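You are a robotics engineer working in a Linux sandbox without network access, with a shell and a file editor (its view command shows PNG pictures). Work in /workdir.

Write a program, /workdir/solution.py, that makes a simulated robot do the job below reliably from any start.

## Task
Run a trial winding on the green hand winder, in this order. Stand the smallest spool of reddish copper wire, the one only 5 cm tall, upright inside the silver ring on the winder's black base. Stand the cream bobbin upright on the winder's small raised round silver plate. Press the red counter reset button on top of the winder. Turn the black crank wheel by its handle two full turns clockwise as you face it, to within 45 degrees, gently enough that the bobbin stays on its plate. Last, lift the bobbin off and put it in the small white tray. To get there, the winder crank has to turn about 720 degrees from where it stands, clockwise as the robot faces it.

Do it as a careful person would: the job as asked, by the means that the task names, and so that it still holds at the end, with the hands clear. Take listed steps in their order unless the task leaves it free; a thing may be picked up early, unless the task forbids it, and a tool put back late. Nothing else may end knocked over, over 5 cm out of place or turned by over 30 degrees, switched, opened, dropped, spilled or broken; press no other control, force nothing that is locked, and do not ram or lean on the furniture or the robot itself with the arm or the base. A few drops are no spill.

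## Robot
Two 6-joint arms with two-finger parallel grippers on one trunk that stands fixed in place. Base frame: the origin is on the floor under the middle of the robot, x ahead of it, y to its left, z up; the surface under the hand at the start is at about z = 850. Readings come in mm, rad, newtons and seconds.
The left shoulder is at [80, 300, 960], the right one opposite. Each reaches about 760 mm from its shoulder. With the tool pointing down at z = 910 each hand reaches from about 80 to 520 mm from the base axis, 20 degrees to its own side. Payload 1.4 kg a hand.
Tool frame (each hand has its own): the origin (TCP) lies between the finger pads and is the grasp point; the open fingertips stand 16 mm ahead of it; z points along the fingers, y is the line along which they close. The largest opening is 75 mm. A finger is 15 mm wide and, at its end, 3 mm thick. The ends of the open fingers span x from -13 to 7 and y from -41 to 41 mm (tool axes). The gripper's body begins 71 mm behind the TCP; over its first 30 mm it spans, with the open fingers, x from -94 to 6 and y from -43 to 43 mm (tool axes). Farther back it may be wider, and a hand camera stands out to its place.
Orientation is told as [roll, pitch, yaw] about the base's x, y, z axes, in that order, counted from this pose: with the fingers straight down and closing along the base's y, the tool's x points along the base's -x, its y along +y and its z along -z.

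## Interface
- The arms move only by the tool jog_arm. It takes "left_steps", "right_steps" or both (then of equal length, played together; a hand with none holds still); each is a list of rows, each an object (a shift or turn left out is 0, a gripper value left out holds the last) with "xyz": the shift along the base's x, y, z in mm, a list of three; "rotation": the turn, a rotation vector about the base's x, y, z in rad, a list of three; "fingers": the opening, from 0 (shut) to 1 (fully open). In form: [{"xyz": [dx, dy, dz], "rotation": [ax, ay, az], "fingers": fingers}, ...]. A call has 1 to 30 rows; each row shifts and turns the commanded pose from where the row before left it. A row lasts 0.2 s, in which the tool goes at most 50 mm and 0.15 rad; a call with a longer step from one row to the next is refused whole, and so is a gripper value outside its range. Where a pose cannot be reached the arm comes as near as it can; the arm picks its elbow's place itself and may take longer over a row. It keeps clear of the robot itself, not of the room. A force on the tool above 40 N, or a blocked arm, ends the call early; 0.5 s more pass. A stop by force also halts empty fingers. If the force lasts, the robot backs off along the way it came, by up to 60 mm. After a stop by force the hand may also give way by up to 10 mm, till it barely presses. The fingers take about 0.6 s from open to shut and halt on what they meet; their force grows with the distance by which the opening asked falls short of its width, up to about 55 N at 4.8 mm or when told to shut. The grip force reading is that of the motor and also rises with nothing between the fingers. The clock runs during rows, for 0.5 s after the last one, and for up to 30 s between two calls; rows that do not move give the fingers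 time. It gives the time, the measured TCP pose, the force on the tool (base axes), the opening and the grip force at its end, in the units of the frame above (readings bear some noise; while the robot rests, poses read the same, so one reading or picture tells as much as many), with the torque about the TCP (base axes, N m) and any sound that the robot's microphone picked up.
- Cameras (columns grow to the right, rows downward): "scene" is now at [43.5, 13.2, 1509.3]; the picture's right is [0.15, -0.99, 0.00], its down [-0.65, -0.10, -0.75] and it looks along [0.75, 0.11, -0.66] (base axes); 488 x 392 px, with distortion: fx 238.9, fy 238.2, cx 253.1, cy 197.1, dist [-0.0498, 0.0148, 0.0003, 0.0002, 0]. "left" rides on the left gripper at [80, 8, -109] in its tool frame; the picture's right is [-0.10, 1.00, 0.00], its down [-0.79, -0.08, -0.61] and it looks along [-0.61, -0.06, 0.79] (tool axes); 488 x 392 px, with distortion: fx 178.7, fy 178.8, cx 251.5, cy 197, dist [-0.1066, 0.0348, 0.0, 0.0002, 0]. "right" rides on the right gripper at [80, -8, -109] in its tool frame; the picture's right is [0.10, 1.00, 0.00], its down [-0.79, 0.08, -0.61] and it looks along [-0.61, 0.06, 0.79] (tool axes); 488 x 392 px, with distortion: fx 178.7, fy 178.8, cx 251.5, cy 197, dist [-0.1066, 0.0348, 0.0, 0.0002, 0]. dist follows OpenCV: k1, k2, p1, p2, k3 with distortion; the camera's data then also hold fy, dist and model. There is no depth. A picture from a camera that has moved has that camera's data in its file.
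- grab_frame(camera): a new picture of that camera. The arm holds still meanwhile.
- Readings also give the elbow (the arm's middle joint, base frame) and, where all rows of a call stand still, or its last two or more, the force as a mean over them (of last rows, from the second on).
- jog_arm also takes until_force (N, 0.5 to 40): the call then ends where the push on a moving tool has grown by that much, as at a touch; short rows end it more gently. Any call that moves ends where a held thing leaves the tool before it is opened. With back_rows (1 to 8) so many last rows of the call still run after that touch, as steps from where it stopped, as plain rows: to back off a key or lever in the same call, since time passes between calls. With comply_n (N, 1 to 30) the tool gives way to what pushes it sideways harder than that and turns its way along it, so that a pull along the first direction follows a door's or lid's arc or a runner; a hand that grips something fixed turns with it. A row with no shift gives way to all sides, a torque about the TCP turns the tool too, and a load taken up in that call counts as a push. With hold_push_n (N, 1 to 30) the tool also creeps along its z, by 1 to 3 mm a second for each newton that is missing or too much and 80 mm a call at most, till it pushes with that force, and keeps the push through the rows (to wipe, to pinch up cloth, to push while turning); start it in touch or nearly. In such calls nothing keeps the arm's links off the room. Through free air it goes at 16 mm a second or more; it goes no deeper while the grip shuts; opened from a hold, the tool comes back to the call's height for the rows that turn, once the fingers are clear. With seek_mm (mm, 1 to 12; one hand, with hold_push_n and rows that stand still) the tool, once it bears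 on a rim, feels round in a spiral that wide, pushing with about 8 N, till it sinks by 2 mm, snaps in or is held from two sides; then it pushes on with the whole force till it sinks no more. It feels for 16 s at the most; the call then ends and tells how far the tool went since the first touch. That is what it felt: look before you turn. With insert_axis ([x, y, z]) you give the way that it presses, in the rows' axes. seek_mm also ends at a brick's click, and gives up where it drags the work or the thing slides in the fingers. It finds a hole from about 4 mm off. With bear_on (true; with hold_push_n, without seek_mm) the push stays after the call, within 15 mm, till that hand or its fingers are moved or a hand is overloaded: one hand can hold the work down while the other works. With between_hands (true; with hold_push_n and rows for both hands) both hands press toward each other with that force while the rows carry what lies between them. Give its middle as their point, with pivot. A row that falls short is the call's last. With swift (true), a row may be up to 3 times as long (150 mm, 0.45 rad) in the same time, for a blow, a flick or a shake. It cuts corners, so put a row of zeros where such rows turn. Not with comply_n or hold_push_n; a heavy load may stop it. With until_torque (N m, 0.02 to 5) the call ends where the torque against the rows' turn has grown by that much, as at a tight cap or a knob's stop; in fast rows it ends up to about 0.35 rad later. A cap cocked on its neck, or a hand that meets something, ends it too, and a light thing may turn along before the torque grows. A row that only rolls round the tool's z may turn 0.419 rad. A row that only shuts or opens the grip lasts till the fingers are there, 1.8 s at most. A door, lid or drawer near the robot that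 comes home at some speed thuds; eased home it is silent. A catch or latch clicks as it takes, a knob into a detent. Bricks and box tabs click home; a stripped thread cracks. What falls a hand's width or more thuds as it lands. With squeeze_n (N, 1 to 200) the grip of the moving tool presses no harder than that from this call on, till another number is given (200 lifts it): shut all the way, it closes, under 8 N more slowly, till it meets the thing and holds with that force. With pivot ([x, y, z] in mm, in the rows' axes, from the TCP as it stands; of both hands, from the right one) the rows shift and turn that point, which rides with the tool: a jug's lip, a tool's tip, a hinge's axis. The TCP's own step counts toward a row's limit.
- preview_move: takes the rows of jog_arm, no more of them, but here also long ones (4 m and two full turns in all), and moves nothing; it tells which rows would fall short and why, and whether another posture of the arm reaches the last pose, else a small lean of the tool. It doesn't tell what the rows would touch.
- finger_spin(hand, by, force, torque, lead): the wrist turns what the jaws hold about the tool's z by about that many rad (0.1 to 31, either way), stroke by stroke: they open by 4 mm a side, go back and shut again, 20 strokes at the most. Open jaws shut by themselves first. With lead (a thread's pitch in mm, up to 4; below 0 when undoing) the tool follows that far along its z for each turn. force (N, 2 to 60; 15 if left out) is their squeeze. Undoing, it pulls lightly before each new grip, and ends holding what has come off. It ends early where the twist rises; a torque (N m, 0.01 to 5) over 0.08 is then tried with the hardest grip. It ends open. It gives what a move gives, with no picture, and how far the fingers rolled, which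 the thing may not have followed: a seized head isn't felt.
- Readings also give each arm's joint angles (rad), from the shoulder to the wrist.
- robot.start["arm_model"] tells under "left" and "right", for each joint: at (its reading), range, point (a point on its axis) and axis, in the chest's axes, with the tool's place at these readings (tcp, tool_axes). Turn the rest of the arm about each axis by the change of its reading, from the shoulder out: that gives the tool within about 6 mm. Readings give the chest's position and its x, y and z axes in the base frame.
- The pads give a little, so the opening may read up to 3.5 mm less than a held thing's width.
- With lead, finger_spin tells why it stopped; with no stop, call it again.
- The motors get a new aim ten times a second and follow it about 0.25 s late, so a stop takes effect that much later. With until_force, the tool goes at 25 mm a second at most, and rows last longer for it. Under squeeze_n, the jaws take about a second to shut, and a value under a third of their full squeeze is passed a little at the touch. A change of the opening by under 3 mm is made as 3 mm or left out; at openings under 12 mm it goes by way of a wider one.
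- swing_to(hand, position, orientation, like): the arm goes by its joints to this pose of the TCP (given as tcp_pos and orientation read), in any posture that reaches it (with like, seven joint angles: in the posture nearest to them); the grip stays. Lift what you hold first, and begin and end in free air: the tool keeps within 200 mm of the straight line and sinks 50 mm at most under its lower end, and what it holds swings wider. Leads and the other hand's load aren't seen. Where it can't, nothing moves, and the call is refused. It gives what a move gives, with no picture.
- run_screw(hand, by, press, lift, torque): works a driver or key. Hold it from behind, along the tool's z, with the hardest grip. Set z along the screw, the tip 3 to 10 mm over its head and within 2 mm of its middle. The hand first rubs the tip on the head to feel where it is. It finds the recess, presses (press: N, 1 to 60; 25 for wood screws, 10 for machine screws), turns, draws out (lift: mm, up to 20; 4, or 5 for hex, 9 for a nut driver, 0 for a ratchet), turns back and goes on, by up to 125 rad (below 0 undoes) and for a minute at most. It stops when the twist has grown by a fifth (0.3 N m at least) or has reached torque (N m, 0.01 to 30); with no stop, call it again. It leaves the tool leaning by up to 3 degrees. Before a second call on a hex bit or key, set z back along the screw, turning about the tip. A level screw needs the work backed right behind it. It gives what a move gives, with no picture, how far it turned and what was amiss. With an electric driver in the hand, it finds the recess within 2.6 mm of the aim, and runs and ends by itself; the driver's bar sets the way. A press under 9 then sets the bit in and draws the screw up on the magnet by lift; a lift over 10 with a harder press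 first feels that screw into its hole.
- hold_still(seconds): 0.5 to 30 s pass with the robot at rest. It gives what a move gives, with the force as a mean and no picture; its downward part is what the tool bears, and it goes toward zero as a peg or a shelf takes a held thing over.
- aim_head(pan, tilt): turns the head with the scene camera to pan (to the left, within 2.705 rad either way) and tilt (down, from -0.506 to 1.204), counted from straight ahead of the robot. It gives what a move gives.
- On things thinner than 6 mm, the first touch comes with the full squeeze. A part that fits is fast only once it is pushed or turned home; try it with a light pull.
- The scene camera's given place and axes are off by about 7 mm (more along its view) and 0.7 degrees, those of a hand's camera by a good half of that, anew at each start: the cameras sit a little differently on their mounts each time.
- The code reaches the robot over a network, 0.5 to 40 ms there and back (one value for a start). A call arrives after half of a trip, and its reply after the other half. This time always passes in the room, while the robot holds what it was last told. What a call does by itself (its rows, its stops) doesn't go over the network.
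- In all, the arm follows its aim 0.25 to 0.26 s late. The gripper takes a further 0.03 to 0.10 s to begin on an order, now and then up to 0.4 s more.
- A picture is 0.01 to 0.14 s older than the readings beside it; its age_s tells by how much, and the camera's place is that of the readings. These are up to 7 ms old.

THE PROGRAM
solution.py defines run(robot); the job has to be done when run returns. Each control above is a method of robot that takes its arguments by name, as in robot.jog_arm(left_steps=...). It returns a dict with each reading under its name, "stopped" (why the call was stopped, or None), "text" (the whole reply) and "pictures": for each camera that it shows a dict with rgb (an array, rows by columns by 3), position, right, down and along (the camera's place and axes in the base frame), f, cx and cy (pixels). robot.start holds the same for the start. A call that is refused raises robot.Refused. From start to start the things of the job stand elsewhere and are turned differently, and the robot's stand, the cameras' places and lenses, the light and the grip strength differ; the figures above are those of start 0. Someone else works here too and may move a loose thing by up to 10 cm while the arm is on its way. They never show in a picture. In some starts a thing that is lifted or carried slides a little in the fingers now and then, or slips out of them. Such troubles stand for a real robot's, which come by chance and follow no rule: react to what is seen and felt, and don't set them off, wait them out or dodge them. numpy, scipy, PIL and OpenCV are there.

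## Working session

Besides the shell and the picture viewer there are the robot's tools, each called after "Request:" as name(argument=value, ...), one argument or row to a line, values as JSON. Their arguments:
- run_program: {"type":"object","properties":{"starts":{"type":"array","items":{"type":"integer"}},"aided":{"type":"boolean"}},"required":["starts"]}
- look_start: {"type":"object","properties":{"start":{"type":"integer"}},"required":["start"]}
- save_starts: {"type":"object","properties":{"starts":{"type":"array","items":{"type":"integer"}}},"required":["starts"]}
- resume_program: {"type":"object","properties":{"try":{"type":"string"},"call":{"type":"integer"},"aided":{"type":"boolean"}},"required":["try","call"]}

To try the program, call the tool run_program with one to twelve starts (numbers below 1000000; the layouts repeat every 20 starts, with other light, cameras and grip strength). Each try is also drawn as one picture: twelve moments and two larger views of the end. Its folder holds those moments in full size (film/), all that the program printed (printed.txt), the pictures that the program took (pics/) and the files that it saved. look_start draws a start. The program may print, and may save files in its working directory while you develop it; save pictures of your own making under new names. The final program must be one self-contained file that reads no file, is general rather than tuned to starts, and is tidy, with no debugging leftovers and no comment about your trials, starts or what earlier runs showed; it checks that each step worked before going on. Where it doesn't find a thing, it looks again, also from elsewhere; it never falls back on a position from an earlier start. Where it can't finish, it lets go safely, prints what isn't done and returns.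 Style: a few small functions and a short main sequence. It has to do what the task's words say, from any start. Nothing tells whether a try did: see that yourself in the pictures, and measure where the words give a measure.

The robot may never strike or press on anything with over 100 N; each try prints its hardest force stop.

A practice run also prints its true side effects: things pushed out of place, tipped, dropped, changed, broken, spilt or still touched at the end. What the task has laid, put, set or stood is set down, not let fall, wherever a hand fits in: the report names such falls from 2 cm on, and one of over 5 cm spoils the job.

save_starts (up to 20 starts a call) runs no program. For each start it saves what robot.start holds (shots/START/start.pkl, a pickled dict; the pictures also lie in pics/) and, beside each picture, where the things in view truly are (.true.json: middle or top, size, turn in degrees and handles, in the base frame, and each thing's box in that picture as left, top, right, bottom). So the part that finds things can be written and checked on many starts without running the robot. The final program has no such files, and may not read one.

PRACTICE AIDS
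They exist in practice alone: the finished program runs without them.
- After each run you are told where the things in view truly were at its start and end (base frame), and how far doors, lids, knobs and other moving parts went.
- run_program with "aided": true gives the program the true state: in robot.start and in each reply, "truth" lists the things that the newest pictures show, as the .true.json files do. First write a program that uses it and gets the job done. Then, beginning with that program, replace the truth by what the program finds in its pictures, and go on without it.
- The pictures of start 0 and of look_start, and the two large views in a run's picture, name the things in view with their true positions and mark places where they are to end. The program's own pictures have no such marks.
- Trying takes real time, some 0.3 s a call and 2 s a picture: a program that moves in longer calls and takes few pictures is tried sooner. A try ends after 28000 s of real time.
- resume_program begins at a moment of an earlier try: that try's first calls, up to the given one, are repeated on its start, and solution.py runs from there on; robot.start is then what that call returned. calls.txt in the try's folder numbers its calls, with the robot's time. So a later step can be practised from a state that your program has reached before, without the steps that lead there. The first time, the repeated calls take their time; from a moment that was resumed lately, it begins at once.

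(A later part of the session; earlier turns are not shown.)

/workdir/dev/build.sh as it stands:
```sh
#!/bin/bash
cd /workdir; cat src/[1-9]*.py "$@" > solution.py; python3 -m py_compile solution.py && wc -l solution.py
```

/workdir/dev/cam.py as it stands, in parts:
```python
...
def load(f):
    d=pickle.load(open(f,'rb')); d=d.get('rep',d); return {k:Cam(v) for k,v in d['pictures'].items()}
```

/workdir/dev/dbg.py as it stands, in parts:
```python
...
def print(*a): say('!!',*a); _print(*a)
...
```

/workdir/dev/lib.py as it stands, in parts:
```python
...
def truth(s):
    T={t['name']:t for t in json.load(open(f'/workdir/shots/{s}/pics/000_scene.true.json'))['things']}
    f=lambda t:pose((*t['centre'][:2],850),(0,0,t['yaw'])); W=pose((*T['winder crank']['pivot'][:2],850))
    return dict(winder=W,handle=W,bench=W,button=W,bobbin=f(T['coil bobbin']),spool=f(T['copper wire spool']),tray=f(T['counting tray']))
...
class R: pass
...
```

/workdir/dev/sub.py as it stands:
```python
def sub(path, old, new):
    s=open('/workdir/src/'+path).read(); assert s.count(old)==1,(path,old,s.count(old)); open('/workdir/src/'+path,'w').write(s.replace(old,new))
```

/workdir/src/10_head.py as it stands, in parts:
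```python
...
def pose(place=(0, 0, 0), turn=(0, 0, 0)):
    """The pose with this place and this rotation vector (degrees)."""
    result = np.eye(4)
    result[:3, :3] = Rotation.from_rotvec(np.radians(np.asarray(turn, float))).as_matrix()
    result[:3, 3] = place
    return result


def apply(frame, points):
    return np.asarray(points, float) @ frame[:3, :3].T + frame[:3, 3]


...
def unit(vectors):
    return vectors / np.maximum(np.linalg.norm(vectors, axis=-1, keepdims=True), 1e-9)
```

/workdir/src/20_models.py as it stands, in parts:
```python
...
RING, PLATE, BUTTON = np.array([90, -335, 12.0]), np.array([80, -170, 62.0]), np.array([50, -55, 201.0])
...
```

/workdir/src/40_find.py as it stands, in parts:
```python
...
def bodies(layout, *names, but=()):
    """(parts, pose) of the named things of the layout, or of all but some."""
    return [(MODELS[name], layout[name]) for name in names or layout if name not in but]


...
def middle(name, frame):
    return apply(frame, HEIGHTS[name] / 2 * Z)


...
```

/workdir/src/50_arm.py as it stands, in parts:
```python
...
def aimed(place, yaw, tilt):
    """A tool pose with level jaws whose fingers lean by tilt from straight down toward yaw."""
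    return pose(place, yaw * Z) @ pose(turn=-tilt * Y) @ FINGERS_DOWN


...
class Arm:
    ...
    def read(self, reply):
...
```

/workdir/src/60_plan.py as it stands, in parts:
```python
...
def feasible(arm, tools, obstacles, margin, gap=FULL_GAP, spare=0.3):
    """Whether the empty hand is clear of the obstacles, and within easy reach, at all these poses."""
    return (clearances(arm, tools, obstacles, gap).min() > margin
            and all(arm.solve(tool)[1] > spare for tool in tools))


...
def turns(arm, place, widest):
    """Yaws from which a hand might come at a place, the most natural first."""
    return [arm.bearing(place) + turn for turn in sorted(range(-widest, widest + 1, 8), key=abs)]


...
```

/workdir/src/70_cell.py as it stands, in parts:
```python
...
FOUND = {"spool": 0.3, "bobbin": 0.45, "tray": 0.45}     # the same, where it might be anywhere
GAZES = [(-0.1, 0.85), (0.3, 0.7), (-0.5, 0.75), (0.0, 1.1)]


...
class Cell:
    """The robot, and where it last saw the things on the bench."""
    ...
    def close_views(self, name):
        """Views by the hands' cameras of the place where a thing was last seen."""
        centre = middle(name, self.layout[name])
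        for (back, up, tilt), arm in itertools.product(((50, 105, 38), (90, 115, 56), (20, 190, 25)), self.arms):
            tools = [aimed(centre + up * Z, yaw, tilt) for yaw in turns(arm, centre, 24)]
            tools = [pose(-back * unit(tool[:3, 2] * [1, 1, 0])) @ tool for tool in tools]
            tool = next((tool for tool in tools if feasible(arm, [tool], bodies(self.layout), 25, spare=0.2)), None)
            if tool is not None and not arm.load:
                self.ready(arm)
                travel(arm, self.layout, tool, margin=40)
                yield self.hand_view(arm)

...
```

Request:
run_program(
  starts=[36,40,41,42,44,45,46,47,48,49,50,51],
  aided=true,
)

```text
start 36: the program ran to its end; ended at 493 s after 267 calls; force stops 0; side effects: none; picture: runs/025_start36/film.png
truly, at the start (base frame, mm): copper wire spool middle [539.0, 23.0, 875.0], turned -157.0 degrees; spool stand top [740.0, -135.0, 862.0], turned -90.0 degrees; coil bobbin middle [530.0, 108.0, 872.0], turned 98.0 degrees; winder plate top [730.0, 30.0, 912.0], turned -90.0 degrees; counter reset button middle [700.0, 145.0, 1047.0], slid to -0.0 (shut 0.0, open 4.0); winder crank middle [622.0, 194.0, 945.0], turned to 0.0 degrees (shut 0.0, open 360.0); counting tray middle [392.0, 111.0, 867.0], turned -90.0 degrees; winding card middle [510.0, 510.0, 850.0], its own corners [[400.0, 576.0, 850.0], [410.0, 429.0, 850.0], [620.0, 444.0, 850.0], [610.0, 591.0, 850.0]], 100% lying open; damp stator middle [550.0, -578.0, 886.0], turned -90.0 degrees; bobbins drawer middle [549.0, -650.0, 708.0], slid to 0.0 (shut 0.0, open 390.0); winding spindle middle [730.0, 30.0, 908.0], turned to 0.0 degrees (shut 0.0, open 360.0)
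truly, at the end (base frame, mm): copper wire spool middle [737.0, -136.0, 887.0], turned -177.0 degrees; spool stand top [740.0, -135.0, 862.0], turned -90.0 degrees; coil bobbin middle [398.0, 110.0, 877.0], turned 86.0 degrees; winder plate top [730.0, 30.0, 912.0], turned -115.0 degrees; counter reset button middle [700.0, 145.0, 1047.0], slid to -0.0 (shut 0.0, open 4.0); winder crank middle [622.0, 194.0, 945.0], turned to 716.8 degrees (shut 0.0, open 360.0); counting tray middle [392.0, 111.0, 867.0], turned -90.0 degrees; winding card middle [510.0, 510.0, 850.0], its own corners [[400.0, 576.0, 850.0], [410.0, 429.0, 850.0], [620.0, 444.0, 850.0], [610.0, 591.0, 850.0]], 100% lying open; damp stator middle [550.0, -578.0, 886.0], turned -90.0 degrees; stator middle [550.0, -728.0, 886.0], turned -90.0 degrees; bobbins drawer middle [549.0, -650.0, 708.0], slid to 0.0 (shut 0.0, open 390.0)
truly, parts that move: counter reset button slides from 0 (shut) to 4 (open) mm: -0 at the start, -0 to 3.5 on the way, -0 at the end; winder crank turns from 0 (shut) to 360 (open) degrees: 0 at the start, 0 to 716.9 on the way, 716.8 at the end; bobbins drawer slides from 0 (shut) to 390 (open) mm: 0 at the start, 0 to 0 on the way, 0 at the end; winding spindle turns from 0 (shut) to 360 (open) degrees: 0 at the start, 0 to 5735.3 on the way, 5734.6 at the end

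start 40: the program ran to its end; ended at 505 s after 285 calls; force stops 0; side effects: none; picture: runs/025_start40/film.png
truly, at the start (base frame, mm): copper wire spool middle [556.0, -139.0, 875.0], turned -79.0 degrees; spool stand top [740.0, -235.0, 862.0], turned -90.0 degrees; coil bobbin middle [526.0, -12.0, 872.0], turned -2.0 degrees; winder plate top [730.0, -70.0, 912.0], turned -90.0 degrees; winder crank middle [622.0, 94.0, 945.0], turned to 0.0 degrees (shut 0.0, open 360.0); counting tray middle [423.0, -143.0, 867.0], turned 88.0 degrees; winding card middle [510.0, 410.0, 850.0], its own corners [[400.0, 476.0, 850.0], [410.0, 329.0, 850.0], [620.0, 344.0, 850.0], [610.0, 491.0, 850.0]], 100% lying open; damp stator middle [550.0, -643.0, 886.0], turned -90.0 degrees; winding spindle middle [730.0, -70.0, 908.0], turned to 0.0 degrees (shut 0.0, open 360.0)
truly, at the end (base frame, mm): copper wire spool middle [738.0, -235.0, 887.0], turned -83.0 degrees; spool stand top [740.0, -235.0, 862.0], turned -90.0 degrees; coil bobbin middle [423.0, -141.0, 877.0], turned -84.0 degrees; winder plate top [730.0, -70.0, 912.0], turned -105.0 degrees; winder crank middle [622.0, 94.0, 945.0], turned to 718.1 degrees (shut 0.0, open 360.0); counting tray middle [423.0, -143.0, 867.0], turned 88.0 degrees; winding card middle [510.0, 410.0, 850.0], its own corners [[400.0, 476.0, 850.0], [410.0, 329.0, 850.0], [620.0, 344.0, 850.0], [610.0, 491.0, 850.0]], 100% lying open; damp stator middle [550.0, -643.0, 886.0], turned -90.0 degrees; stator middle [550.0, -793.0, 886.0], turned -90.0 degrees
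truly, parts that move: winder crank turns from 0 (shut) to 360 (open) degrees: 0 at the start, 0 to 718.1 on the way, 718.1 at the end; winding spindle turns from 0 (shut) to 360 (open) degrees: 0 at the start, -0.2 to 5744.8 on the way, 5744.8 at the end; counter reset button slides from 0 (shut) to 4 (open) mm: -0 at the start, -0 to 3.5 on the way, -0 at the end
Trouble: the bobbin is not where it was

start 41: the program ran to its end; ended at 460 s after 263 calls; force stops 0; side effects: none; picture: runs/025_start41/film.png
truly, at the start (base frame, mm): copper wire spool middle [523.0, -299.0, 875.0], turned 26.0 degrees; spool stand top [690.0, -285.0, 862.0], turned -90.0 degrees; coil bobbin middle [501.0, -165.0, 872.0], turned 121.0 degrees; winder plate top [680.0, -120.0, 912.0], turned -90.0 degrees; winder crank middle [572.0, 44.0, 945.0], turned to 0.0 degrees (shut 0.0, open 360.0); counting tray middle [349.0, -147.0, 867.0], turned 93.0 degrees; winding card middle [460.0, 360.0, 850.0], its own corners [[350.0, 426.0, 850.0], [360.0, 279.0, 850.0], [570.0, 294.0, 850.0], [560.0, 441.0, 850.0]], 100% lying open; damp stator middle [500.0, -812.0, 886.0], turned -90.0 degrees; bobbins drawer middle [499.0, -800.0, 708.0], slid to 0.0 (shut 0.0, open 390.0); wedges drawer middle [499.0, -800.0, 573.0], slid to 0.0 (shut 0.0, open 390.0); stator middle [500.0, -962.0, 886.0], turned -90.0 degrees
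truly, at the end (base frame, mm): copper wire spool middle [692.0, -284.0, 887.0], turned 29.0 degrees; spool stand top [690.0, -285.0, 862.0], turned -90.0 degrees; coil bobbin middle [349.0, -144.0, 877.0], turned 45.0 degrees; winder plate top [680.0, -120.0, 912.0], turned -112.0 degrees; winder crank middle [572.0, 44.0, 945.0], turned to 717.2 degrees (shut 0.0, open 360.0); counting tray middle [349.0, -147.0, 867.0], turned 93.0 degrees; winding card middle [460.0, 360.0, 850.0], its own corners [[350.0, 426.0, 850.0], [360.0, 279.0, 850.0], [570.0, 294.0, 850.0], [560.0, 441.0, 850.0]], 100% lying open; damp stator middle [500.0, -812.0, 886.0], turned -90.0 degrees
truly, parts that move: winder crank turns from 0 (shut) to 360 (open) degrees: 0 at the start, -0.1 to 717.3 on the way, 717.2 at the end; bobbins drawer slides from 0 (shut) to 390 (open) mm: 0 at the start, 0 to 0 on the way, 0 at the end; wedges drawer slides from 0 (shut) to 390 (open) mm: 0 at the start, 0 to 0 on the way, 0 at the end; winding spindle turns from 0 (shut) to 360 (open) degrees: 0 at the start, -0.6 to 5738.6 on the way, 5737.8 at the end; counter reset button slides from 0 (shut) to 4 (open) mm: -0 at the start, -0 to 3.5 on the way, -0 at the end; oven dial turns from 0 (shut) to 120 (open) degrees: 0 at the start, 0 to 0 on the way, 0 at the end; drying oven switch turns from 0 (shut) to 90 (open) degrees: 0 at the start, 0 to 0 on the way, 0 at the end

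start 42: the program ran to its end; ended at 478 s after 270 calls; force stops 0; side effects: none; picture: runs/025_start42/film.png
truly, at the start (base frame, mm): copper wire spool middle [527.0, -267.0, 875.0], turned 157.0 degrees; spool stand top [740.0, -135.0, 862.0], turned -90.0 degrees; coil bobbin middle [577.0, 4.0, 872.0], turned 53.0 degrees; winder plate top [730.0, 30.0, 912.0], turned -90.0 degrees; counter reset button middle [700.0, 145.0, 1047.0], slid to -0.0 (shut 0.0, open 4.0); winder crank middle [622.0, 194.0, 945.0], turned to 0.0 degrees (shut 0.0, open 360.0); counting tray middle [406.0, -266.0, 867.0], turned 75.0 degrees; winding card middle [510.0, 510.0, 850.0], its own corners [[400.0, 576.0, 850.0], [410.0, 429.0, 850.0], [620.0, 444.0, 850.0], [610.0, 591.0, 850.0]], 100% lying open; winding spindle middle [730.0, 30.0, 908.0], turned to 0.0 degrees (shut 0.0, open 360.0)
truly, at the end (base frame, mm): copper wire spool middle [736.0, -136.0, 887.0], turned 166.0 degrees; spool stand top [740.0, -135.0, 862.0], turned -90.0 degrees; coil bobbin middle [403.0, -260.0, 877.0], turned -25.0 degrees; winder plate top [730.0, 30.0, 912.0], turned -93.0 degrees; counter reset button middle [700.0, 145.0, 1047.0], slid to -0.0 (shut 0.0, open 4.0); winder crank middle [622.0, 194.0, 945.0], turned to 719.6 degrees (shut 0.0, open 360.0); counting tray middle [406.0, -266.0, 867.0], turned 75.0 degrees; winding card middle [510.0, 510.0, 850.0], its own corners [[400.0, 576.0, 850.0], [410.0, 429.0, 850.0], [620.0, 444.0, 850.0], [610.0, 591.0, 850.0]], 100% lying open; damp stator middle [550.0, -745.0, 886.0], turned -90.0 degrees; bobbins drawer middle [549.0, -650.0, 708.0], slid to 0.0 (shut 0.0, open 390.0)
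truly, parts that move: counter reset button slides from 0 (shut) to 4 (open) mm: -0 at the start, -0 to 3.5 on the way, -0 at the end; winder crank turns from 0 (shut) to 360 (open) degrees: 0 at the start, 0 to 719.6 on the way, 719.6 at the end; winding spindle turns from 0 (shut) to 360 (open) degrees: 0 at the start, 0 to 5757.1 on the way, 5757.1 at the end; bobbins drawer slides from 0 (shut) to 390 (open) mm: 0 at the start, 0 to 0 on the way, 0 at the end

start 44: the program ran to its end; ended at 474 s after 266 calls; force stops 0; side effects: none; picture: runs/025_start44/film.png
truly, at the start (base frame, mm): copper wire spool middle [521.0, -249.0, 875.0], turned 105.0 degrees; spool stand top [690.0, -185.0, 862.0], turned -90.0 degrees; coil bobbin middle [514.0, -95.0, 872.0], turned -109.0 degrees; winder plate top [680.0, -20.0, 912.0], turned -90.0 degrees; winder crank middle [572.0, 144.0, 945.0], turned to 0.0 degrees (shut 0.0, open 360.0); counting tray middle [361.0, -159.0, 867.0], turned -91.0 degrees; winding card middle [460.0, 460.0, 850.0], its own corners [[350.0, 526.0, 850.0], [360.0, 379.0, 850.0], [570.0, 394.0, 850.0], [560.0, 541.0, 850.0]], 100% lying open; winding spindle middle [680.0, -20.0, 908.0], turned to 0.0 degrees (shut 0.0, open 360.0)
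truly, at the end (base frame, mm): copper wire spool middle [691.0, -184.0, 887.0], turned 110.0 degrees; spool stand top [690.0, -185.0, 862.0], turned -90.0 degrees; coil bobbin middle [377.0, -156.0, 877.0], turned -172.0 degrees; winder plate top [680.0, -20.0, 912.0], turned -112.0 degrees; winder crank middle [572.0, 144.0, 945.0], turned to 717.3 degrees (shut 0.0, open 360.0); counting tray middle [361.0, -159.0, 867.0], turned -91.0 degrees; winding card middle [460.0, 460.0, 850.0], its own corners [[350.0, 526.0, 850.0], [360.0, 379.0, 850.0], [570.0, 394.0, 850.0], [560.0, 541.0, 850.0]], 100% lying open; damp stator middle [465.0, -750.0, 886.0], turned -90.0 degrees; bobbins drawer middle [499.0, -700.0, 708.0], slid to 0.0 (shut 0.0, open 390.0); stator middle [465.0, -900.0, 886.0], turned -90.0 degrees
truly, parts that move: winder crank turns from 0 (shut) to 360 (open) degrees: 0 at the start, 0 to 717.3 on the way, 717.3 at the end; winding spindle turns from 0 (shut) to 360 (open) degrees: 0 at the start, 0 to 5738.2 on the way, 5738.1 at the end; bobbins drawer slides from 0 (shut) to 390 (open) mm: 0 at the start, 0 to 0 on the way, 0 at the end; counter reset button slides from 0 (shut) to 4 (open) mm: -0 at the start, -0 to 3.5 on the way, -0 at the end

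start 45: the program ran to its end; ended at 450 s after 261 calls; force stops 0; side effects: none; picture: runs/025_start45/film.png
truly, at the start (base frame, mm): copper wire spool middle [502.0, 56.0, 875.0], turned 8.0 degrees; spool stand top [740.0, -135.0, 862.0], turned -90.0 degrees; coil bobbin middle [601.0, 75.0, 872.0], turned 133.0 degrees; winder plate top [730.0, 30.0, 912.0], turned -90.0 degrees; winder crank middle [622.0, 194.0, 945.0], turned to 0.0 degrees (shut 0.0, open 360.0); counting tray middle [438.0, -82.0, 867.0], turned -128.0 degrees; winding card middle [510.0, 510.0, 850.0], its own corners [[400.0, 576.0, 850.0], [410.0, 429.0, 850.0], [620.0, 444.0, 850.0], [610.0, 591.0, 850.0]], 100% lying open; damp stator middle [550.0, -566.0, 886.0], turned -90.0 degrees; bobbins drawer middle [549.0, -650.0, 708.0], slid to 0.0 (shut 0.0, open 390.0); winding spindle middle [730.0, 30.0, 908.0], turned to 0.0 degrees (shut 0.0, open 360.0)
truly, at the end (base frame, mm): copper wire spool middle [743.0, -136.0, 887.0], turned -1.0 degrees; spool stand top [740.0, -135.0, 862.0], turned -90.0 degrees; coil bobbin middle [442.0, -78.0, 877.0], turned 76.0 degrees; winder plate top [730.0, 30.0, 912.0], turned -102.0 degrees; winder crank middle [622.0, 194.0, 945.0], turned to 718.4 degrees (shut 0.0, open 360.0); counting tray middle [438.0, -82.0, 867.0], turned -128.0 degrees; winding card middle [510.0, 510.0, 850.0], its own corners [[400.0, 576.0, 850.0], [410.0, 429.0, 850.0], [620.0, 444.0, 850.0], [610.0, 591.0, 850.0]], 100% lying open; damp stator middle [550.0, -566.0, 886.0], turned -90.0 degrees; stator middle [550.0, -716.0, 886.0], turned -90.0 degrees; bobbins drawer middle [549.0, -650.0, 708.0], slid to 0.0 (shut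 0.0, open 390.0)
truly, parts that move: winder crank turns from 0 (shut) to 360 (open) degrees: 0 at the start, 0 to 718.4 on the way, 718.4 at the end; bobbins drawer slides from 0 (shut) to 390 (open) mm: 0 at the start, 0 to 0 on the way, 0 at the end; winding spindle turns from 0 (shut) to 360 (open) degrees: 0 at the start, 0 to 5747.5 on the way, 5747.5 at the end; counter reset button slides from 0 (shut) to 4 (open) mm: -0 at the start, -0 to 3.5 on the way, -0 at the end

start 46: the program ran to its end; ended at 434 s after 251 calls; force stops 0; side effects: none; picture: runs/025_start46/film.png
truly, at the start (base frame, mm): copper wire spool middle [538.0, -212.0, 875.0], turned -108.0 degrees; spool stand top [690.0, -185.0, 862.0], turned -90.0 degrees; coil bobbin middle [419.0, 84.0, 872.0], turned 72.0 degrees; winder plate top [680.0, -20.0, 912.0], turned -90.0 degrees; winder crank middle [572.0, 144.0, 945.0], turned to 0.0 degrees (shut 0.0, open 360.0); counting tray middle [374.0, -62.0, 867.0], turned 110.0 degrees; winding card middle [460.0, 460.0, 850.0], its own corners [[350.0, 526.0, 850.0], [360.0, 379.0, 850.0], [570.0, 394.0, 850.0], [560.0, 541.0, 850.0]], 100% lying open; damp stator middle [500.0, -649.0, 886.0], turned -90.0 degrees; winding spindle middle [680.0, -20.0, 908.0], turned to 0.0 degrees (shut 0.0, open 360.0); bobbins drawer middle [499.0, -700.0, 708.0], slid to 0.0 (shut 0.0, open 390.0)
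truly, at the end (base frame, mm): copper wire spool middle [690.0, -186.0, 887.0], turned -113.0 degrees; spool stand top [690.0, -185.0, 862.0], turned -90.0 degrees; coil bobbin middle [373.0, -66.0, 877.0], turned 1.0 degrees; winder plate top [680.0, -20.0, 912.0], turned -131.0 degrees; winder crank middle [572.0, 144.0, 946.0], turned to 714.9 degrees (shut 0.0, open 360.0); counting tray middle [374.0, -62.0, 867.0], turned 110.0 degrees; winding card middle [460.0, 460.0, 850.0], its own corners [[350.0, 526.0, 850.0], [360.0, 379.0, 850.0], [570.0, 394.0, 850.0], [560.0, 541.0, 850.0]], 100% lying open; damp stator middle [500.0, -649.0, 886.0], turned -90.0 degrees; stator middle [500.0, -799.0, 886.0], turned -90.0 degrees; bobbins drawer middle [499.0, -700.0, 708.0], slid to 0.0 (shut 0.0, open 390.0)
truly, parts that move: winder crank turns from 0 (shut) to 360 (open) degrees: 0 at the start, 0 to 714.9 on the way, 714.9 at the end; winding spindle turns from 0 (shut) to 360 (open) degrees: 0 at the start, 0 to 5719.3 on the way, 5719.3 at the end; bobbins drawer slides from 0 (shut) to 390 (open) mm: 0 at the start, 0 to 0 on the way, 0 at the end; counter reset button slides from 0 (shut) to 4 (open) mm: -0 at the start, -0 to 3.5 on the way, -0 at the end

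start 47: the program ran to its end; ended at 472 s after 257 calls; force stops 0; side effects: none; picture: runs/025_start47/film.png
truly, at the start (base frame, mm): copper wire spool middle [496.0, -293.0, 875.0], turned 5.0 degrees; spool stand top [690.0, -135.0, 862.0], turned -90.0 degrees; coil bobbin middle [464.0, -22.0, 872.0], turned 87.0 degrees; winder plate top [680.0, 30.0, 912.0], turned -90.0 degrees; counter reset button middle [650.0, 145.0, 1047.0], slid to -0.0 (shut 0.0, open 4.0); winder crank middle [572.0, 194.0, 945.0], turned to 0.0 degrees (shut 0.0, open 360.0); counting tray middle [387.0, -174.0, 867.0], turned 87.0 degrees; winding card middle [460.0, 510.0, 850.0], its own corners [[350.0, 576.0, 850.0], [360.0, 429.0, 850.0], [570.0, 444.0, 850.0], [560.0, 591.0, 850.0]], 100% lying open; bobbins drawer middle [499.0, -650.0, 708.0], slid to 0.0 (shut 0.0, open 390.0); damp stator middle [500.0, -752.0, 886.0], turned -90.0 degrees; wedges drawer middle [499.0, -650.0, 573.0], slid to 0.0 (shut 0.0, open 390.0); winding spindle middle [680.0, 30.0, 908.0], turned to 0.0 degrees (shut 0.0, open 360.0); stator middle [500.0, -902.0, 886.0], turned -90.0 degrees
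truly, at the end (base frame, mm): copper wire spool middle [693.0, -133.0, 887.0], turned 19.0 degrees; spool stand top [690.0, -135.0, 862.0], turned -90.0 degrees; coil bobbin middle [388.0, -171.0, 877.0], turned 45.0 degrees; winder plate top [680.0, 30.0, 912.0], turned -98.0 degrees; counter reset button middle [650.0, 145.0, 1047.0], slid to -0.0 (shut 0.0, open 4.0); winder crank middle [572.0, 194.0, 945.0], turned to 719.0 degrees (shut 0.0, open 360.0); counting tray middle [387.0, -174.0, 867.0], turned 87.0 degrees; winding card middle [460.0, 510.0, 850.0], its own corners [[350.0, 576.0, 850.0], [360.0, 429.0, 850.0], [570.0, 444.0, 850.0], [560.0, 591.0, 850.0]], 100% lying open; damp stator middle [500.0, -752.0, 886.0], turned -90.0 degrees; bobbins drawer middle [499.0, -650.0, 708.0], slid to 0.0 (shut 0.0, open 390.0)
truly, parts that move: counter reset button slides from 0 (shut) to 4 (open) mm: -0 at the start, -0 to 3.5 on the way, -0 at the end; winder crank turns from 0 (shut) to 360 (open) degrees: 0 at the start, 0 to 719 on the way, 719 at the end; bobbins drawer slides from 0 (shut) to 390 (open) mm: 0 at the start, 0 to 0 on the way, 0 at the end; wedges drawer slides from 0 (shut) to 390 (open) mm: 0 at the start, 0 to 0 on the way, 0 at the end; winding spindle turns from 0 (shut) to 360 (open) degrees: 0 at the start, 0 to 5751.6 on the way, 5751.6 at the end

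start 48: the program ran to its end; ended at 458 s after 261 calls; force stops 0; side effects: none; picture: runs/025_start48/film.png
truly, at the start (base frame, mm): copper wire spool middle [591.0, -224.0, 875.0], turned 49.0 degrees; spool stand top [740.0, -185.0, 862.0], turned -90.0 degrees; coil bobbin middle [556.0, 46.0, 872.0], turned 24.0 degrees; winder plate top [730.0, -20.0, 912.0], turned -90.0 degrees; winder crank middle [622.0, 144.0, 945.0], turned to 0.0 degrees (shut 0.0, open 360.0); counting tray middle [426.0, -196.0, 867.0], turned -113.0 degrees; winding card middle [510.0, 460.0, 850.0], its own corners [[400.0, 526.0, 850.0], [410.0, 379.0, 850.0], [620.0, 394.0, 850.0], [610.0, 541.0, 850.0]], 100% lying open
truly, at the end (base frame, mm): copper wire spool middle [743.0, -182.0, 887.0], turned 27.0 degrees; spool stand top [740.0, -185.0, 862.0], turned -90.0 degrees; coil bobbin middle [437.0, -205.0, 877.0], turned -81.0 degrees; winder plate top [730.0, -20.0, 912.0], turned -136.0 degrees; winder crank middle [622.0, 144.0, 946.0], turned to 714.3 degrees (shut 0.0, open 360.0); counting tray middle [426.0, -196.0, 867.0], turned -114.0 degrees; winding card middle [510.0, 460.0, 850.0], its own corners [[400.0, 526.0, 850.0], [410.0, 379.0, 850.0], [620.0, 394.0, 850.0], [610.0, 541.0, 850.0]], 100% lying open; damp stator middle [550.0, -681.0, 886.0], turned -90.0 degrees; stator middle [550.0, -831.0, 886.0], turned -90.0 degrees; bobbins drawer middle [549.0, -700.0, 708.0], slid to 0.0 (shut 0.0, open 390.0)
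truly, parts that move: winder crank turns from 0 (shut) to 360 (open) degrees: 0 at the start, 0 to 714.3 on the way, 714.3 at the end; bobbins drawer slides from 0 (shut) to 390 (open) mm: 0 at the start, 0 to 0 on the way, 0 at the end; winding spindle turns from 0 (shut) to 360 (open) degrees: 0 at the start, 0 to 5714.4 on the way, 5714.4 at the end; counter reset button slides from 0 (shut) to 4 (open) mm: -0 at the start, -0 to 3.5 on the way, -0 at the end

start 49: the program ran to its end; ended at 503 s after 286 calls; force stops 0; side effects: none; picture: runs/025_start49/film.png
truly, at the start (base frame, mm): copper wire spool middle [451.0, -171.0, 875.0], turned 79.0 degrees; spool stand top [740.0, -185.0, 862.0], turned -90.0 degrees; coil bobbin middle [451.0, -88.0, 872.0], turned 148.0 degrees; winder plate top [730.0, -20.0, 912.0], turned -90.0 degrees; winder crank middle [622.0, 144.0, 945.0], turned to 0.0 degrees (shut 0.0, open 360.0); counting tray middle [446.0, 55.0, 867.0], turned 101.0 degrees; winding card middle [510.0, 460.0, 850.0], its own corners [[400.0, 526.0, 850.0], [410.0, 379.0, 850.0], [620.0, 394.0, 850.0], [610.0, 541.0, 850.0]], 100% lying open; damp stator middle [550.0, -663.0, 886.0], turned -90.0 degrees; winding spindle middle [730.0, -20.0, 908.0], turned to 0.0 degrees (shut 0.0, open 360.0)
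truly, at the end (base frame, mm): copper wire spool middle [739.0, -185.0, 887.0], turned 43.0 degrees; spool stand top [740.0, -185.0, 862.0], turned -90.0 degrees; coil bobbin middle [739.0, -33.0, 938.0], turned 106.0 degrees; winder plate top [730.0, -20.0, 912.0], turned -139.0 degrees; winder crank middle [622.0, 144.0, 946.0], turned to 713.8 degrees (shut 0.0, open 360.0); counting tray middle [446.0, 55.0, 867.0], turned 101.0 degrees; winding card middle [510.0, 460.0, 850.0], its own corners [[400.0, 526.0, 850.0], [410.0, 379.0, 850.0], [620.0, 394.0, 850.0], [610.0, 541.0, 850.0]], 100% lying open; damp stator middle [550.0, -663.0, 886.0], turned -90.0 degrees; stator middle [550.0, -813.0, 886.0], turned -90.0 degrees; bobbins drawer middle [549.0, -700.0, 708.0], slid to 0.0 (shut 0.0, open 390.0)
truly, parts that move: winder crank turns from 0 (shut) to 360 (open) degrees: 0 at the start, 0 to 713.8 on the way, 713.8 at the end; winding spindle turns from 0 (shut) to 360 (open) degrees: 0 at the start, 0 to 5710.7 on the way, 5710.7 at the end; bobbins drawer slides from 0 (shut) to 390 (open) mm: 0 at the start, 0 to 0 on the way, 0 at the end; counter reset button slides from 0 (shut) to 4 (open) mm: -0 at the start, -0 to 3.5 on the way, -0 at the end
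Trouble: stopped in row 5 (right hand): the held thing left the tool; the commanded pose is now the measured one
Trouble: can't see how the bobbin stands
Trouble: can't see how the bobbin stands
Trouble: can't see how the bobbin stands
Trouble: can't see how the bobbin stands
Trouble: can't see how the bobbin stands
Trouble: can't see how the bobbin stands
Trouble: can't see how the bobbin stands
Trouble: can't see how the bobbin stands
Trouble: can't see how the bobbin stands
Trouble: can't see how the bobbin stands
Trouble: can't see how the bobbin stands
Not done: put the bobbin in the tray

start 50: the program ran to its end; ended at 465 s after 259 calls; force stops 0; side effects: none; picture: runs/025_start50/film.png
truly, at the start (base frame, mm): copper wire spool middle [517.0, -327.0, 875.0], turned -120.0 degrees; spool stand top [690.0, -135.0, 862.0], turned -90.0 degrees; coil bobbin middle [496.0, -11.0, 872.0], turned -92.0 degrees; winder plate top [680.0, 30.0, 912.0], turned -90.0 degrees; winder crank middle [572.0, 194.0, 945.0], turned to 0.0 degrees (shut 0.0, open 360.0); counting tray middle [429.0, -157.0, 867.0], turned -85.0 degrees; winding card middle [460.0, 510.0, 850.0], its own corners [[350.0, 576.0, 850.0], [360.0, 429.0, 850.0], [570.0, 444.0, 850.0], [560.0, 591.0, 850.0]], 100% lying open; bobbins drawer middle [499.0, -650.0, 708.0], slid to 0.0 (shut 0.0, open 390.0); damp stator middle [500.0, -799.0, 886.0], turned -90.0 degrees; wedges drawer middle [499.0, -650.0, 573.0], slid to 0.0 (shut 0.0, open 390.0); winding spindle middle [680.0, 30.0, 908.0], turned to 0.0 degrees (shut 0.0, open 360.0)
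truly, at the end (base frame, mm): copper wire spool middle [691.0, -135.0, 887.0], turned -104.0 degrees; spool stand top [690.0, -135.0, 862.0], turned -90.0 degrees; coil bobbin middle [432.0, -162.0, 877.0], turned -123.0 degrees; winder plate top [680.0, 30.0, 912.0], turned -88.0 degrees; winder crank middle [572.0, 194.0, 945.0], turned to 720.2 degrees (shut 0.0, open 360.0); counting tray middle [429.0, -157.0, 867.0], turned -85.0 degrees; winding card middle [460.0, 510.0, 850.0], its own corners [[350.0, 576.0, 850.0], [360.0, 429.0, 850.0], [570.0, 444.0, 850.0], [560.0, 591.0, 850.0]], 100% lying open; damp stator middle [500.0, -799.0, 886.0], turned -90.0 degrees; bobbins drawer middle [499.0, -650.0, 708.0], slid to 0.0 (shut 0.0, open 390.0)
truly, parts that move: winder crank turns from 0 (shut) to 360 (open) degrees: 0 at the start, -0.2 to 720.2 on the way, 720.2 at the end; bobbins drawer slides from 0 (shut) to 390 (open) mm: 0 at the start, 0 to 0 on the way, 0 at the end; wedges drawer slides from 0 (shut) to 390 (open) mm: 0 at the start, 0 to 0 on the way, 0 at the end; winding spindle turns from 0 (shut) to 360 (open) degrees: 0 at the start, -1.3 to 5761.8 on the way, 5761.7 at the end; counter reset button slides from 0 (shut) to 4 (open) mm: -0 at the start, -0 to 3.5 on the way, -0 at the end

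start 51: the program ran to its end; ended at 487 s after 277 calls; force stops 0; side effects: none; picture: runs/025_start51/film.png
truly, at the start (base frame, mm): copper wire spool middle [522.0, -92.0, 875.0], turned 148.0 degrees; spool stand top [690.0, -185.0, 862.0], turned -90.0 degrees; coil bobbin middle [493.0, 59.0, 872.0], turned 128.0 degrees; winder plate top [680.0, -20.0, 912.0], turned -90.0 degrees; winder crank middle [572.0, 144.0, 945.0], turned to 0.0 degrees (shut 0.0, open 360.0); counting tray middle [374.0, -113.0, 867.0], turned 44.0 degrees; winding card middle [460.0, 460.0, 850.0], its own corners [[350.0, 526.0, 850.0], [360.0, 379.0, 850.0], [570.0, 394.0, 850.0], [560.0, 541.0, 850.0]], 100% lying open; damp stator middle [500.0, -606.0, 886.0], turned -90.0 degrees; winding spindle middle [680.0, -20.0, 908.0], turned to 0.0 degrees (shut 0.0, open 360.0)
truly, at the end (base frame, mm): copper wire spool middle [692.0, -184.0, 887.0], turned 129.0 degrees; spool stand top [690.0, -185.0, 862.0], turned -90.0 degrees; coil bobbin middle [373.0, -110.0, 877.0], turned 75.0 degrees; winder plate top [680.0, -20.0, 912.0], turned -115.0 degrees; winder crank middle [572.0, 144.0, 945.0], turned to 716.9 degrees (shut 0.0, open 360.0); counting tray middle [374.0, -113.0, 867.0], turned 44.0 degrees; winding card middle [460.0, 460.0, 850.0], its own corners [[350.0, 526.0, 850.0], [360.0, 379.0, 850.0], [570.0, 394.0, 850.0], [560.0, 541.0, 850.0]], 100% lying open; damp stator middle [500.0, -606.0, 886.0], turned -90.0 degrees; stator middle [500.0, -756.0, 886.0], turned -90.0 degrees; bobbins drawer middle [499.0, -700.0, 708.0], slid to 0.0 (shut 0.0, open 390.0)
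truly, parts that move: winder crank turns from 0 (shut) to 360 (open) degrees: 0 at the start, 0 to 716.9 on the way, 716.9 at the end; winding spindle turns from 0 (shut) to 360 (open) degrees: 0 at the start, -0.3 to 5735.4 on the way, 5735.3 at the end; bobbins drawer slides from 0 (shut) to 390 (open) mm: 0 at the start, 0 to 0 on the way, 0 at the end; counter reset button slides from 0 (shut) to 4 (open) mm: -0 at the start, -0 to 3.5 on the way, -0 at the end
Trouble: the spool is not where it was
```

```bash
cd /workdir; grep -n -A45 "== pick bobbin tray" runs/025_start49/log.txt | cut -c1-180; tail -22 runs/025_start49/log.txt | cut -c1-180
```

```text
95:[223 411s] == pick bobbin tray
96-[227 419s] head (-0.1, 0.85) True
97-[227 419s]    locate tray True [430.3  46.5 867.8] lean 0 err [1.5 0.8 0.8] tilt 0 (n227)
98-[229 421s] look right 0.44 tool [ 660.   -48.6 1003.9] [23.9 72.6 -0.6] corr [-0.3  3.5 -3.9] [-0.4  0.4  0.6]
99-[229 421s]    see bobbin 0.47 242 shift [ 4.   3.6 -0.5] lean 0.1 err [ 3.1  0.9 -0.7] tilt 0 (n229)
100-[232 425s] look right 0.46 tool [710.1 -30.3 973.7] [22.5 73.6 -0.1] corr [-0.7  0.4  0.2] [-0.  0. -0.]
101-[232 425s]    see bobbin 0.51 335 shift [-1.5 -0.7  1. ] lean 0.7 err [1.6 0.2 0.3] tilt 0 (n232)
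102-[236 429s] look right 0.36 tool [710.2 -29.9 950.1] [22.1 73.3  0.1] corr [ 0.5  2.7 -1.5] [-0.2  0.4 -0.4]
103-[236 429s]    see bobbin 0.49 245 shift [0.8 0.2 0.1] lean 1.6 err [2.4 0.4 0.4] tilt 0 (n236)
104-[239 436s] STOP stopped in row 5 (right hand): the held thing left the tool; the commanded pose is now the measured one
105-[239 436s] !! Trouble: stopped in row 5 (right hand): the held thing left the tool; the commanded pose is now the measured one
106-[239 436s] == free_hands
107-[246 452s] head (-0.1, 0.85) True
108-[246 452s]    locate tray True [430.3  46.5 867.8] lean 0 err [1.5 0.8 0.8] tilt 0 (n246)
109-[246 452s]    find bobbin 0.60 lean 90
110-[246 452s]    locate bobbin True [722.4 -44.3 939.5] lean 90 err [1.5 1.  1.5] tilt 8 (n246)
111-[246 452s] == deliver spool ring
112-[246 452s] == deliver bobbin tray
113-[246 452s]    inspect bobbin True [722.4 -44.3 939.5] lean 90 head 3 err [1.5 1.  1.5] tilt 8 (n246)
114-[246 452s] !! Trouble: can't see how the bobbin stands
115-[246 452s] == free_hands
116-[250 458s] head (-0.1, 0.85) True
117-[250 458s]    locate tray True [430.3  46.5 867.8] lean 0 err [1.5 0.8 0.8] tilt 0 (n250)
118-[250 458s]    locate bobbin True [722.4 -44.3 939.5] lean 90 err [1.5 1.  1.5] tilt 8 (n250)
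119-[250 458s] == deliver spool ring
120-[250 458s] == deliver bobbin tray
121-[250 458s]    inspect bobbin True [722.4 -44.3 939.5] lean 90 head 3 err [1.5 1.  1.5] tilt 8 (n250)
122-[250 458s] !! Trouble: can't see how the bobbin stands
123-[250 458s] == free_hands
124-[254 463s] head (-0.1, 0.85) True
125-[254 463s]    locate tray True [430.3  46.5 867.8] lean 0 err [1.5 0.8 0.8] tilt 0 (n254)
126-[254 463s]    locate bobbin True [722.4 -44.3 939.5] lean 90 err [1.5 1.  1.5] tilt 8 (n254)
127-[254 463s] == deliver spool ring
128-[254 463s] == deliver bobbin tray
129-[254 463s]    inspect bobbin True [722.4 -44.3 939.5] lean 90 head 3 err [1.5 1.  1.5] tilt 8 (n254)
130-[254 463s] !! Trouble: can't see how the bobbin stands
131-[254 463s] == free_hands
132-[258 468s] head (-0.1, 0.85) True
133-[258 468s]    locate tray True [430.3  46.5 867.8] lean 0 err [1.5 0.8 0.8] tilt 0 (n258)
134-[258 468s]    locate bobbin True [722.4 -44.3 939.5] lean 90 err [1.5 1.  1.5] tilt 8 (n258)
135-[258 468s] == deliver spool ring
136-[258 468s] == deliver bobbin tray
137-[258 468s]    inspect bobbin True [722.4 -44.3 939.5] lean 90 head 3 err [1.5 1.  1.5] tilt 8 (n258)
138-[258 468s] !! Trouble: can't see how the bobbin stands
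139-[258 468s] == free_hands
140-[262 473s] head (-0.1, 0.85) True
[278 493s] == deliver spool ring
[278 493s] == deliver bobbin tray
[278 493s]    inspect bobbin True [722.4 -44.3 939.5] lean 90 head 3 err [1.5 1.  1.5] tilt 8 (n278)
[278 493s] !! Trouble: can't see how the bobbin stands
[278 493s] == free_hands
[282 498s] head (-0.1, 0.85) True
[282 498s]    locate tray True [430.3  46.5 867.8] lean 0 err [1.5 0.8 0.8] tilt 0 (n282)
[282 498s]    locate bobbin True [722.4 -44.3 939.5] lean 90 err [1.5 1.  1.5] tilt 8 (n282)
[282 498s] == deliver spool ring
[282 498s] == deliver bobbin tray
[282 498s]    inspect bobbin True [722.4 -44.3 939.5] lean 90 head 3 err [1.5 1.  1.5] tilt 8 (n282)
[282 498s] !! Trouble: can't see how the bobbin stands
[282 498s] == free_hands
[286 503s] head (-0.1, 0.85) True
[286 503s]    locate tray True [430.3  46.5 867.8] lean 0 err [1.5 0.8 0.8] tilt 0 (n286)
[286 503s]    locate bobbin True [722.4 -44.3 939.5] lean 90 err [1.5 1.  1.5] tilt 8 (n286)
[286 503s] == deliver spool ring
[286 503s] == deliver bobbin tray
[286 503s]    inspect bobbin True [722.4 -44.3 939.5] lean 90 head 3 err [1.5 1.  1.5] tilt 8 (n286)
[286 503s] !! Trouble: can't see how the bobbin stands
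[286 503s] == let_go
[286 503s] !! Not done: put the bobbin in the tray
```

```bash
cd /workdir; cat > dev/e1.py <<'E'
exec(open('/workdir/dev/sub.py').read())
sub('70_cell.py','''        for (back, up, tilt), arm in itertools.product(((50, 105, 38), (90, 115, 56), (20, 190, 25)), self.arms):''',
'''        for (back, up, tilt), arm in itertools.product(CLOSE_VIEWS, self.arms):''')
sub('70_cell.py','''(0.0, 1.1)]
''','''(0.0, 1.1)]     # the head's pan and tilt
CLOSE_VIEWS = [(50, 105, 38), (90, 115, 56), (85, 90, 68), (110, 85, 78), (20, 190, 25)]    # back, up, tilt
''')
E
python3 dev/e1.py; cat > dev/cv.py <<'E'
exec(open('/workdir/dev/lib.py').read())
for s in [0,1,2,4,5,6,7,8,9]:
    r=R(); r.start=pickle.load(open(f'/workdir/shots/{s}/start.pkl','rb')); c=Cell(r); L=truth(s); out=[]
    for lab,name,p in (('plate','bobbin',PLATE+[12,0,0]),('ring','spool',RING),('base','bobbin',[90,-260,12]),('front','bobbin',[-45,-170,0]),('wheel','bobbin',[-70,-60,0]),('left','bobbin',[-70,120,0]),('right','spool',[90,-470,0])):
        M=dict(L); M[name]=pose(apply(L['winder'],p)); centre=middle(name,M[name]); ok=''
        for (back,up,tilt),arm in itertools.product(CLOSE_VIEWS,c.arms):
            tools=[aimed(centre+up*Z,yaw,tilt) for yaw in turns(arm,centre,24)]
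            tools=[pose(-back*unit(t[:3,2]*[1,1,0]))@t for t in tools]
            ok+=arm.side[0] if any(feasible(arm,[t],bodies(M),25,spare=.2) for t in tools) else '.'
        out.append(lab+' '+ok)
    print(s,L['winder'][:2,3],*out)
E
python3 dev/cv.py
```

```text
0 [650. 100.] plate ....r.rl.. ring ..r.r.r... base ..r.r.rl.. front r.rl.l.l.. wheel rlrlrlrl.. left .lrlrlrl.. right ..r.r.r...
1 [600.  50.] plate ..r.r.r... ring ..r.r.r... base ..r.r.rl.. front r.rlrlrl.. wheel rlrlrl.l.. left .lrlrlr... right ..r.r.r...
2 [650. 200.] plate ....rlrl.. ring ..r.r.rl.. base ..r.rlrl.. front .lrlrlrl.. wheel .lrlrlrl.. left .l.l.lrl.. right ..r.r.r...
4 [600. 150.] plate ..r.rlrl.. ring ..r.r.rl.. base ..r.rlrl.. front rlrl.l.l.. wheel rlrlrlrl.. left .lrlrlr..l right ..r.r.r...
5 [650. 200.] plate ....rlrl.. ring ..r.r.rl.. base ..r.r.r... front .lrl.l.l.. wheel .lrlrlrl.. left .l.l.lrl.. right ..r.r.r...
6 [600. 150.] plate ..r.rlrl.. ring ..r.r.rl.. base ..r.rlrl.. front rlrlrlrl.. wheel rlrlrl.l.. left .lrlrlr..l right ..r.r.r...
7 [600. 200.] plate ..rlrlrl.. ring ..r.rlrl.. base ..rlrlrl.. front rlrlrlrl.. wheel .lrlrlr... left .l.lrlr..l right ..r.r.rl..
8 [650. 150.] plate ....r.rl.. ring ..r.r.rl.. base ..r.rlrl.. front r.rlrlrl.. wheel .lrlrlrl.. left .l.lrlrl.. right ..r.r.r...
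9 [650. 150.] plate ....r.rl.. ring ..r.r.rl.. base ..r.rlrl.. front r.rlr.r... wheel .lrlrlrl.. left .l.l.lrl.. right ..r.r.r...
```

```bash
cd /workdir; dev/build.sh dev/dbg.py; grep -c Trouble runs/025_start*/log.txt; cat dev/slides.py; python3 dev/slides.py runs/025_start* 2>&1 | tail -40
```

```text
1538 solution.py
runs/025_start36/log.txt:0
runs/025_start40/log.txt:1
runs/025_start41/log.txt:0
runs/025_start42/log.txt:0
runs/025_start44/log.txt:0
runs/025_start45/log.txt:0
runs/025_start46/log.txt:0
runs/025_start47/log.txt:0
runs/025_start48/log.txt:0
runs/025_start49/log.txt:12
runs/025_start50/log.txt:0
runs/025_start51/log.txt:1
import re,sys,glob,numpy as np
np.set_printoptions(precision=1,suppress=True)
for f in sorted(sum([glob.glob(f'/workdir/runs/{a}*/log.txt') for a in sys.argv[1:]],[])):
    o=[];cur=None
    for l in open(f):
        if '== pick' in l: cur=[l.split()[4][0]]; o.append(cur)
        m=re.search(r'load \w+ ([\d.]+) .*top in tool \[([^\]]*)\] lean ([\d.]+)',l)
        if m and cur is not None and float(m[1])>.3:
            v=np.array(m[2].split(),float)
            if len(cur)==1 or np.abs(v-cur[-1]).max()>3: cur.append(v)
        if 'STOP' in l and 'left the tool' in l and cur is not None: cur.append('OUT'); cur=None
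    print(f.split('/')[-2],' | '.join(' '.join(str(x) if isinstance(x,str) else '(%.0f,%.0f)'%(x[0],x[2]) for x in c) for c in o))
```

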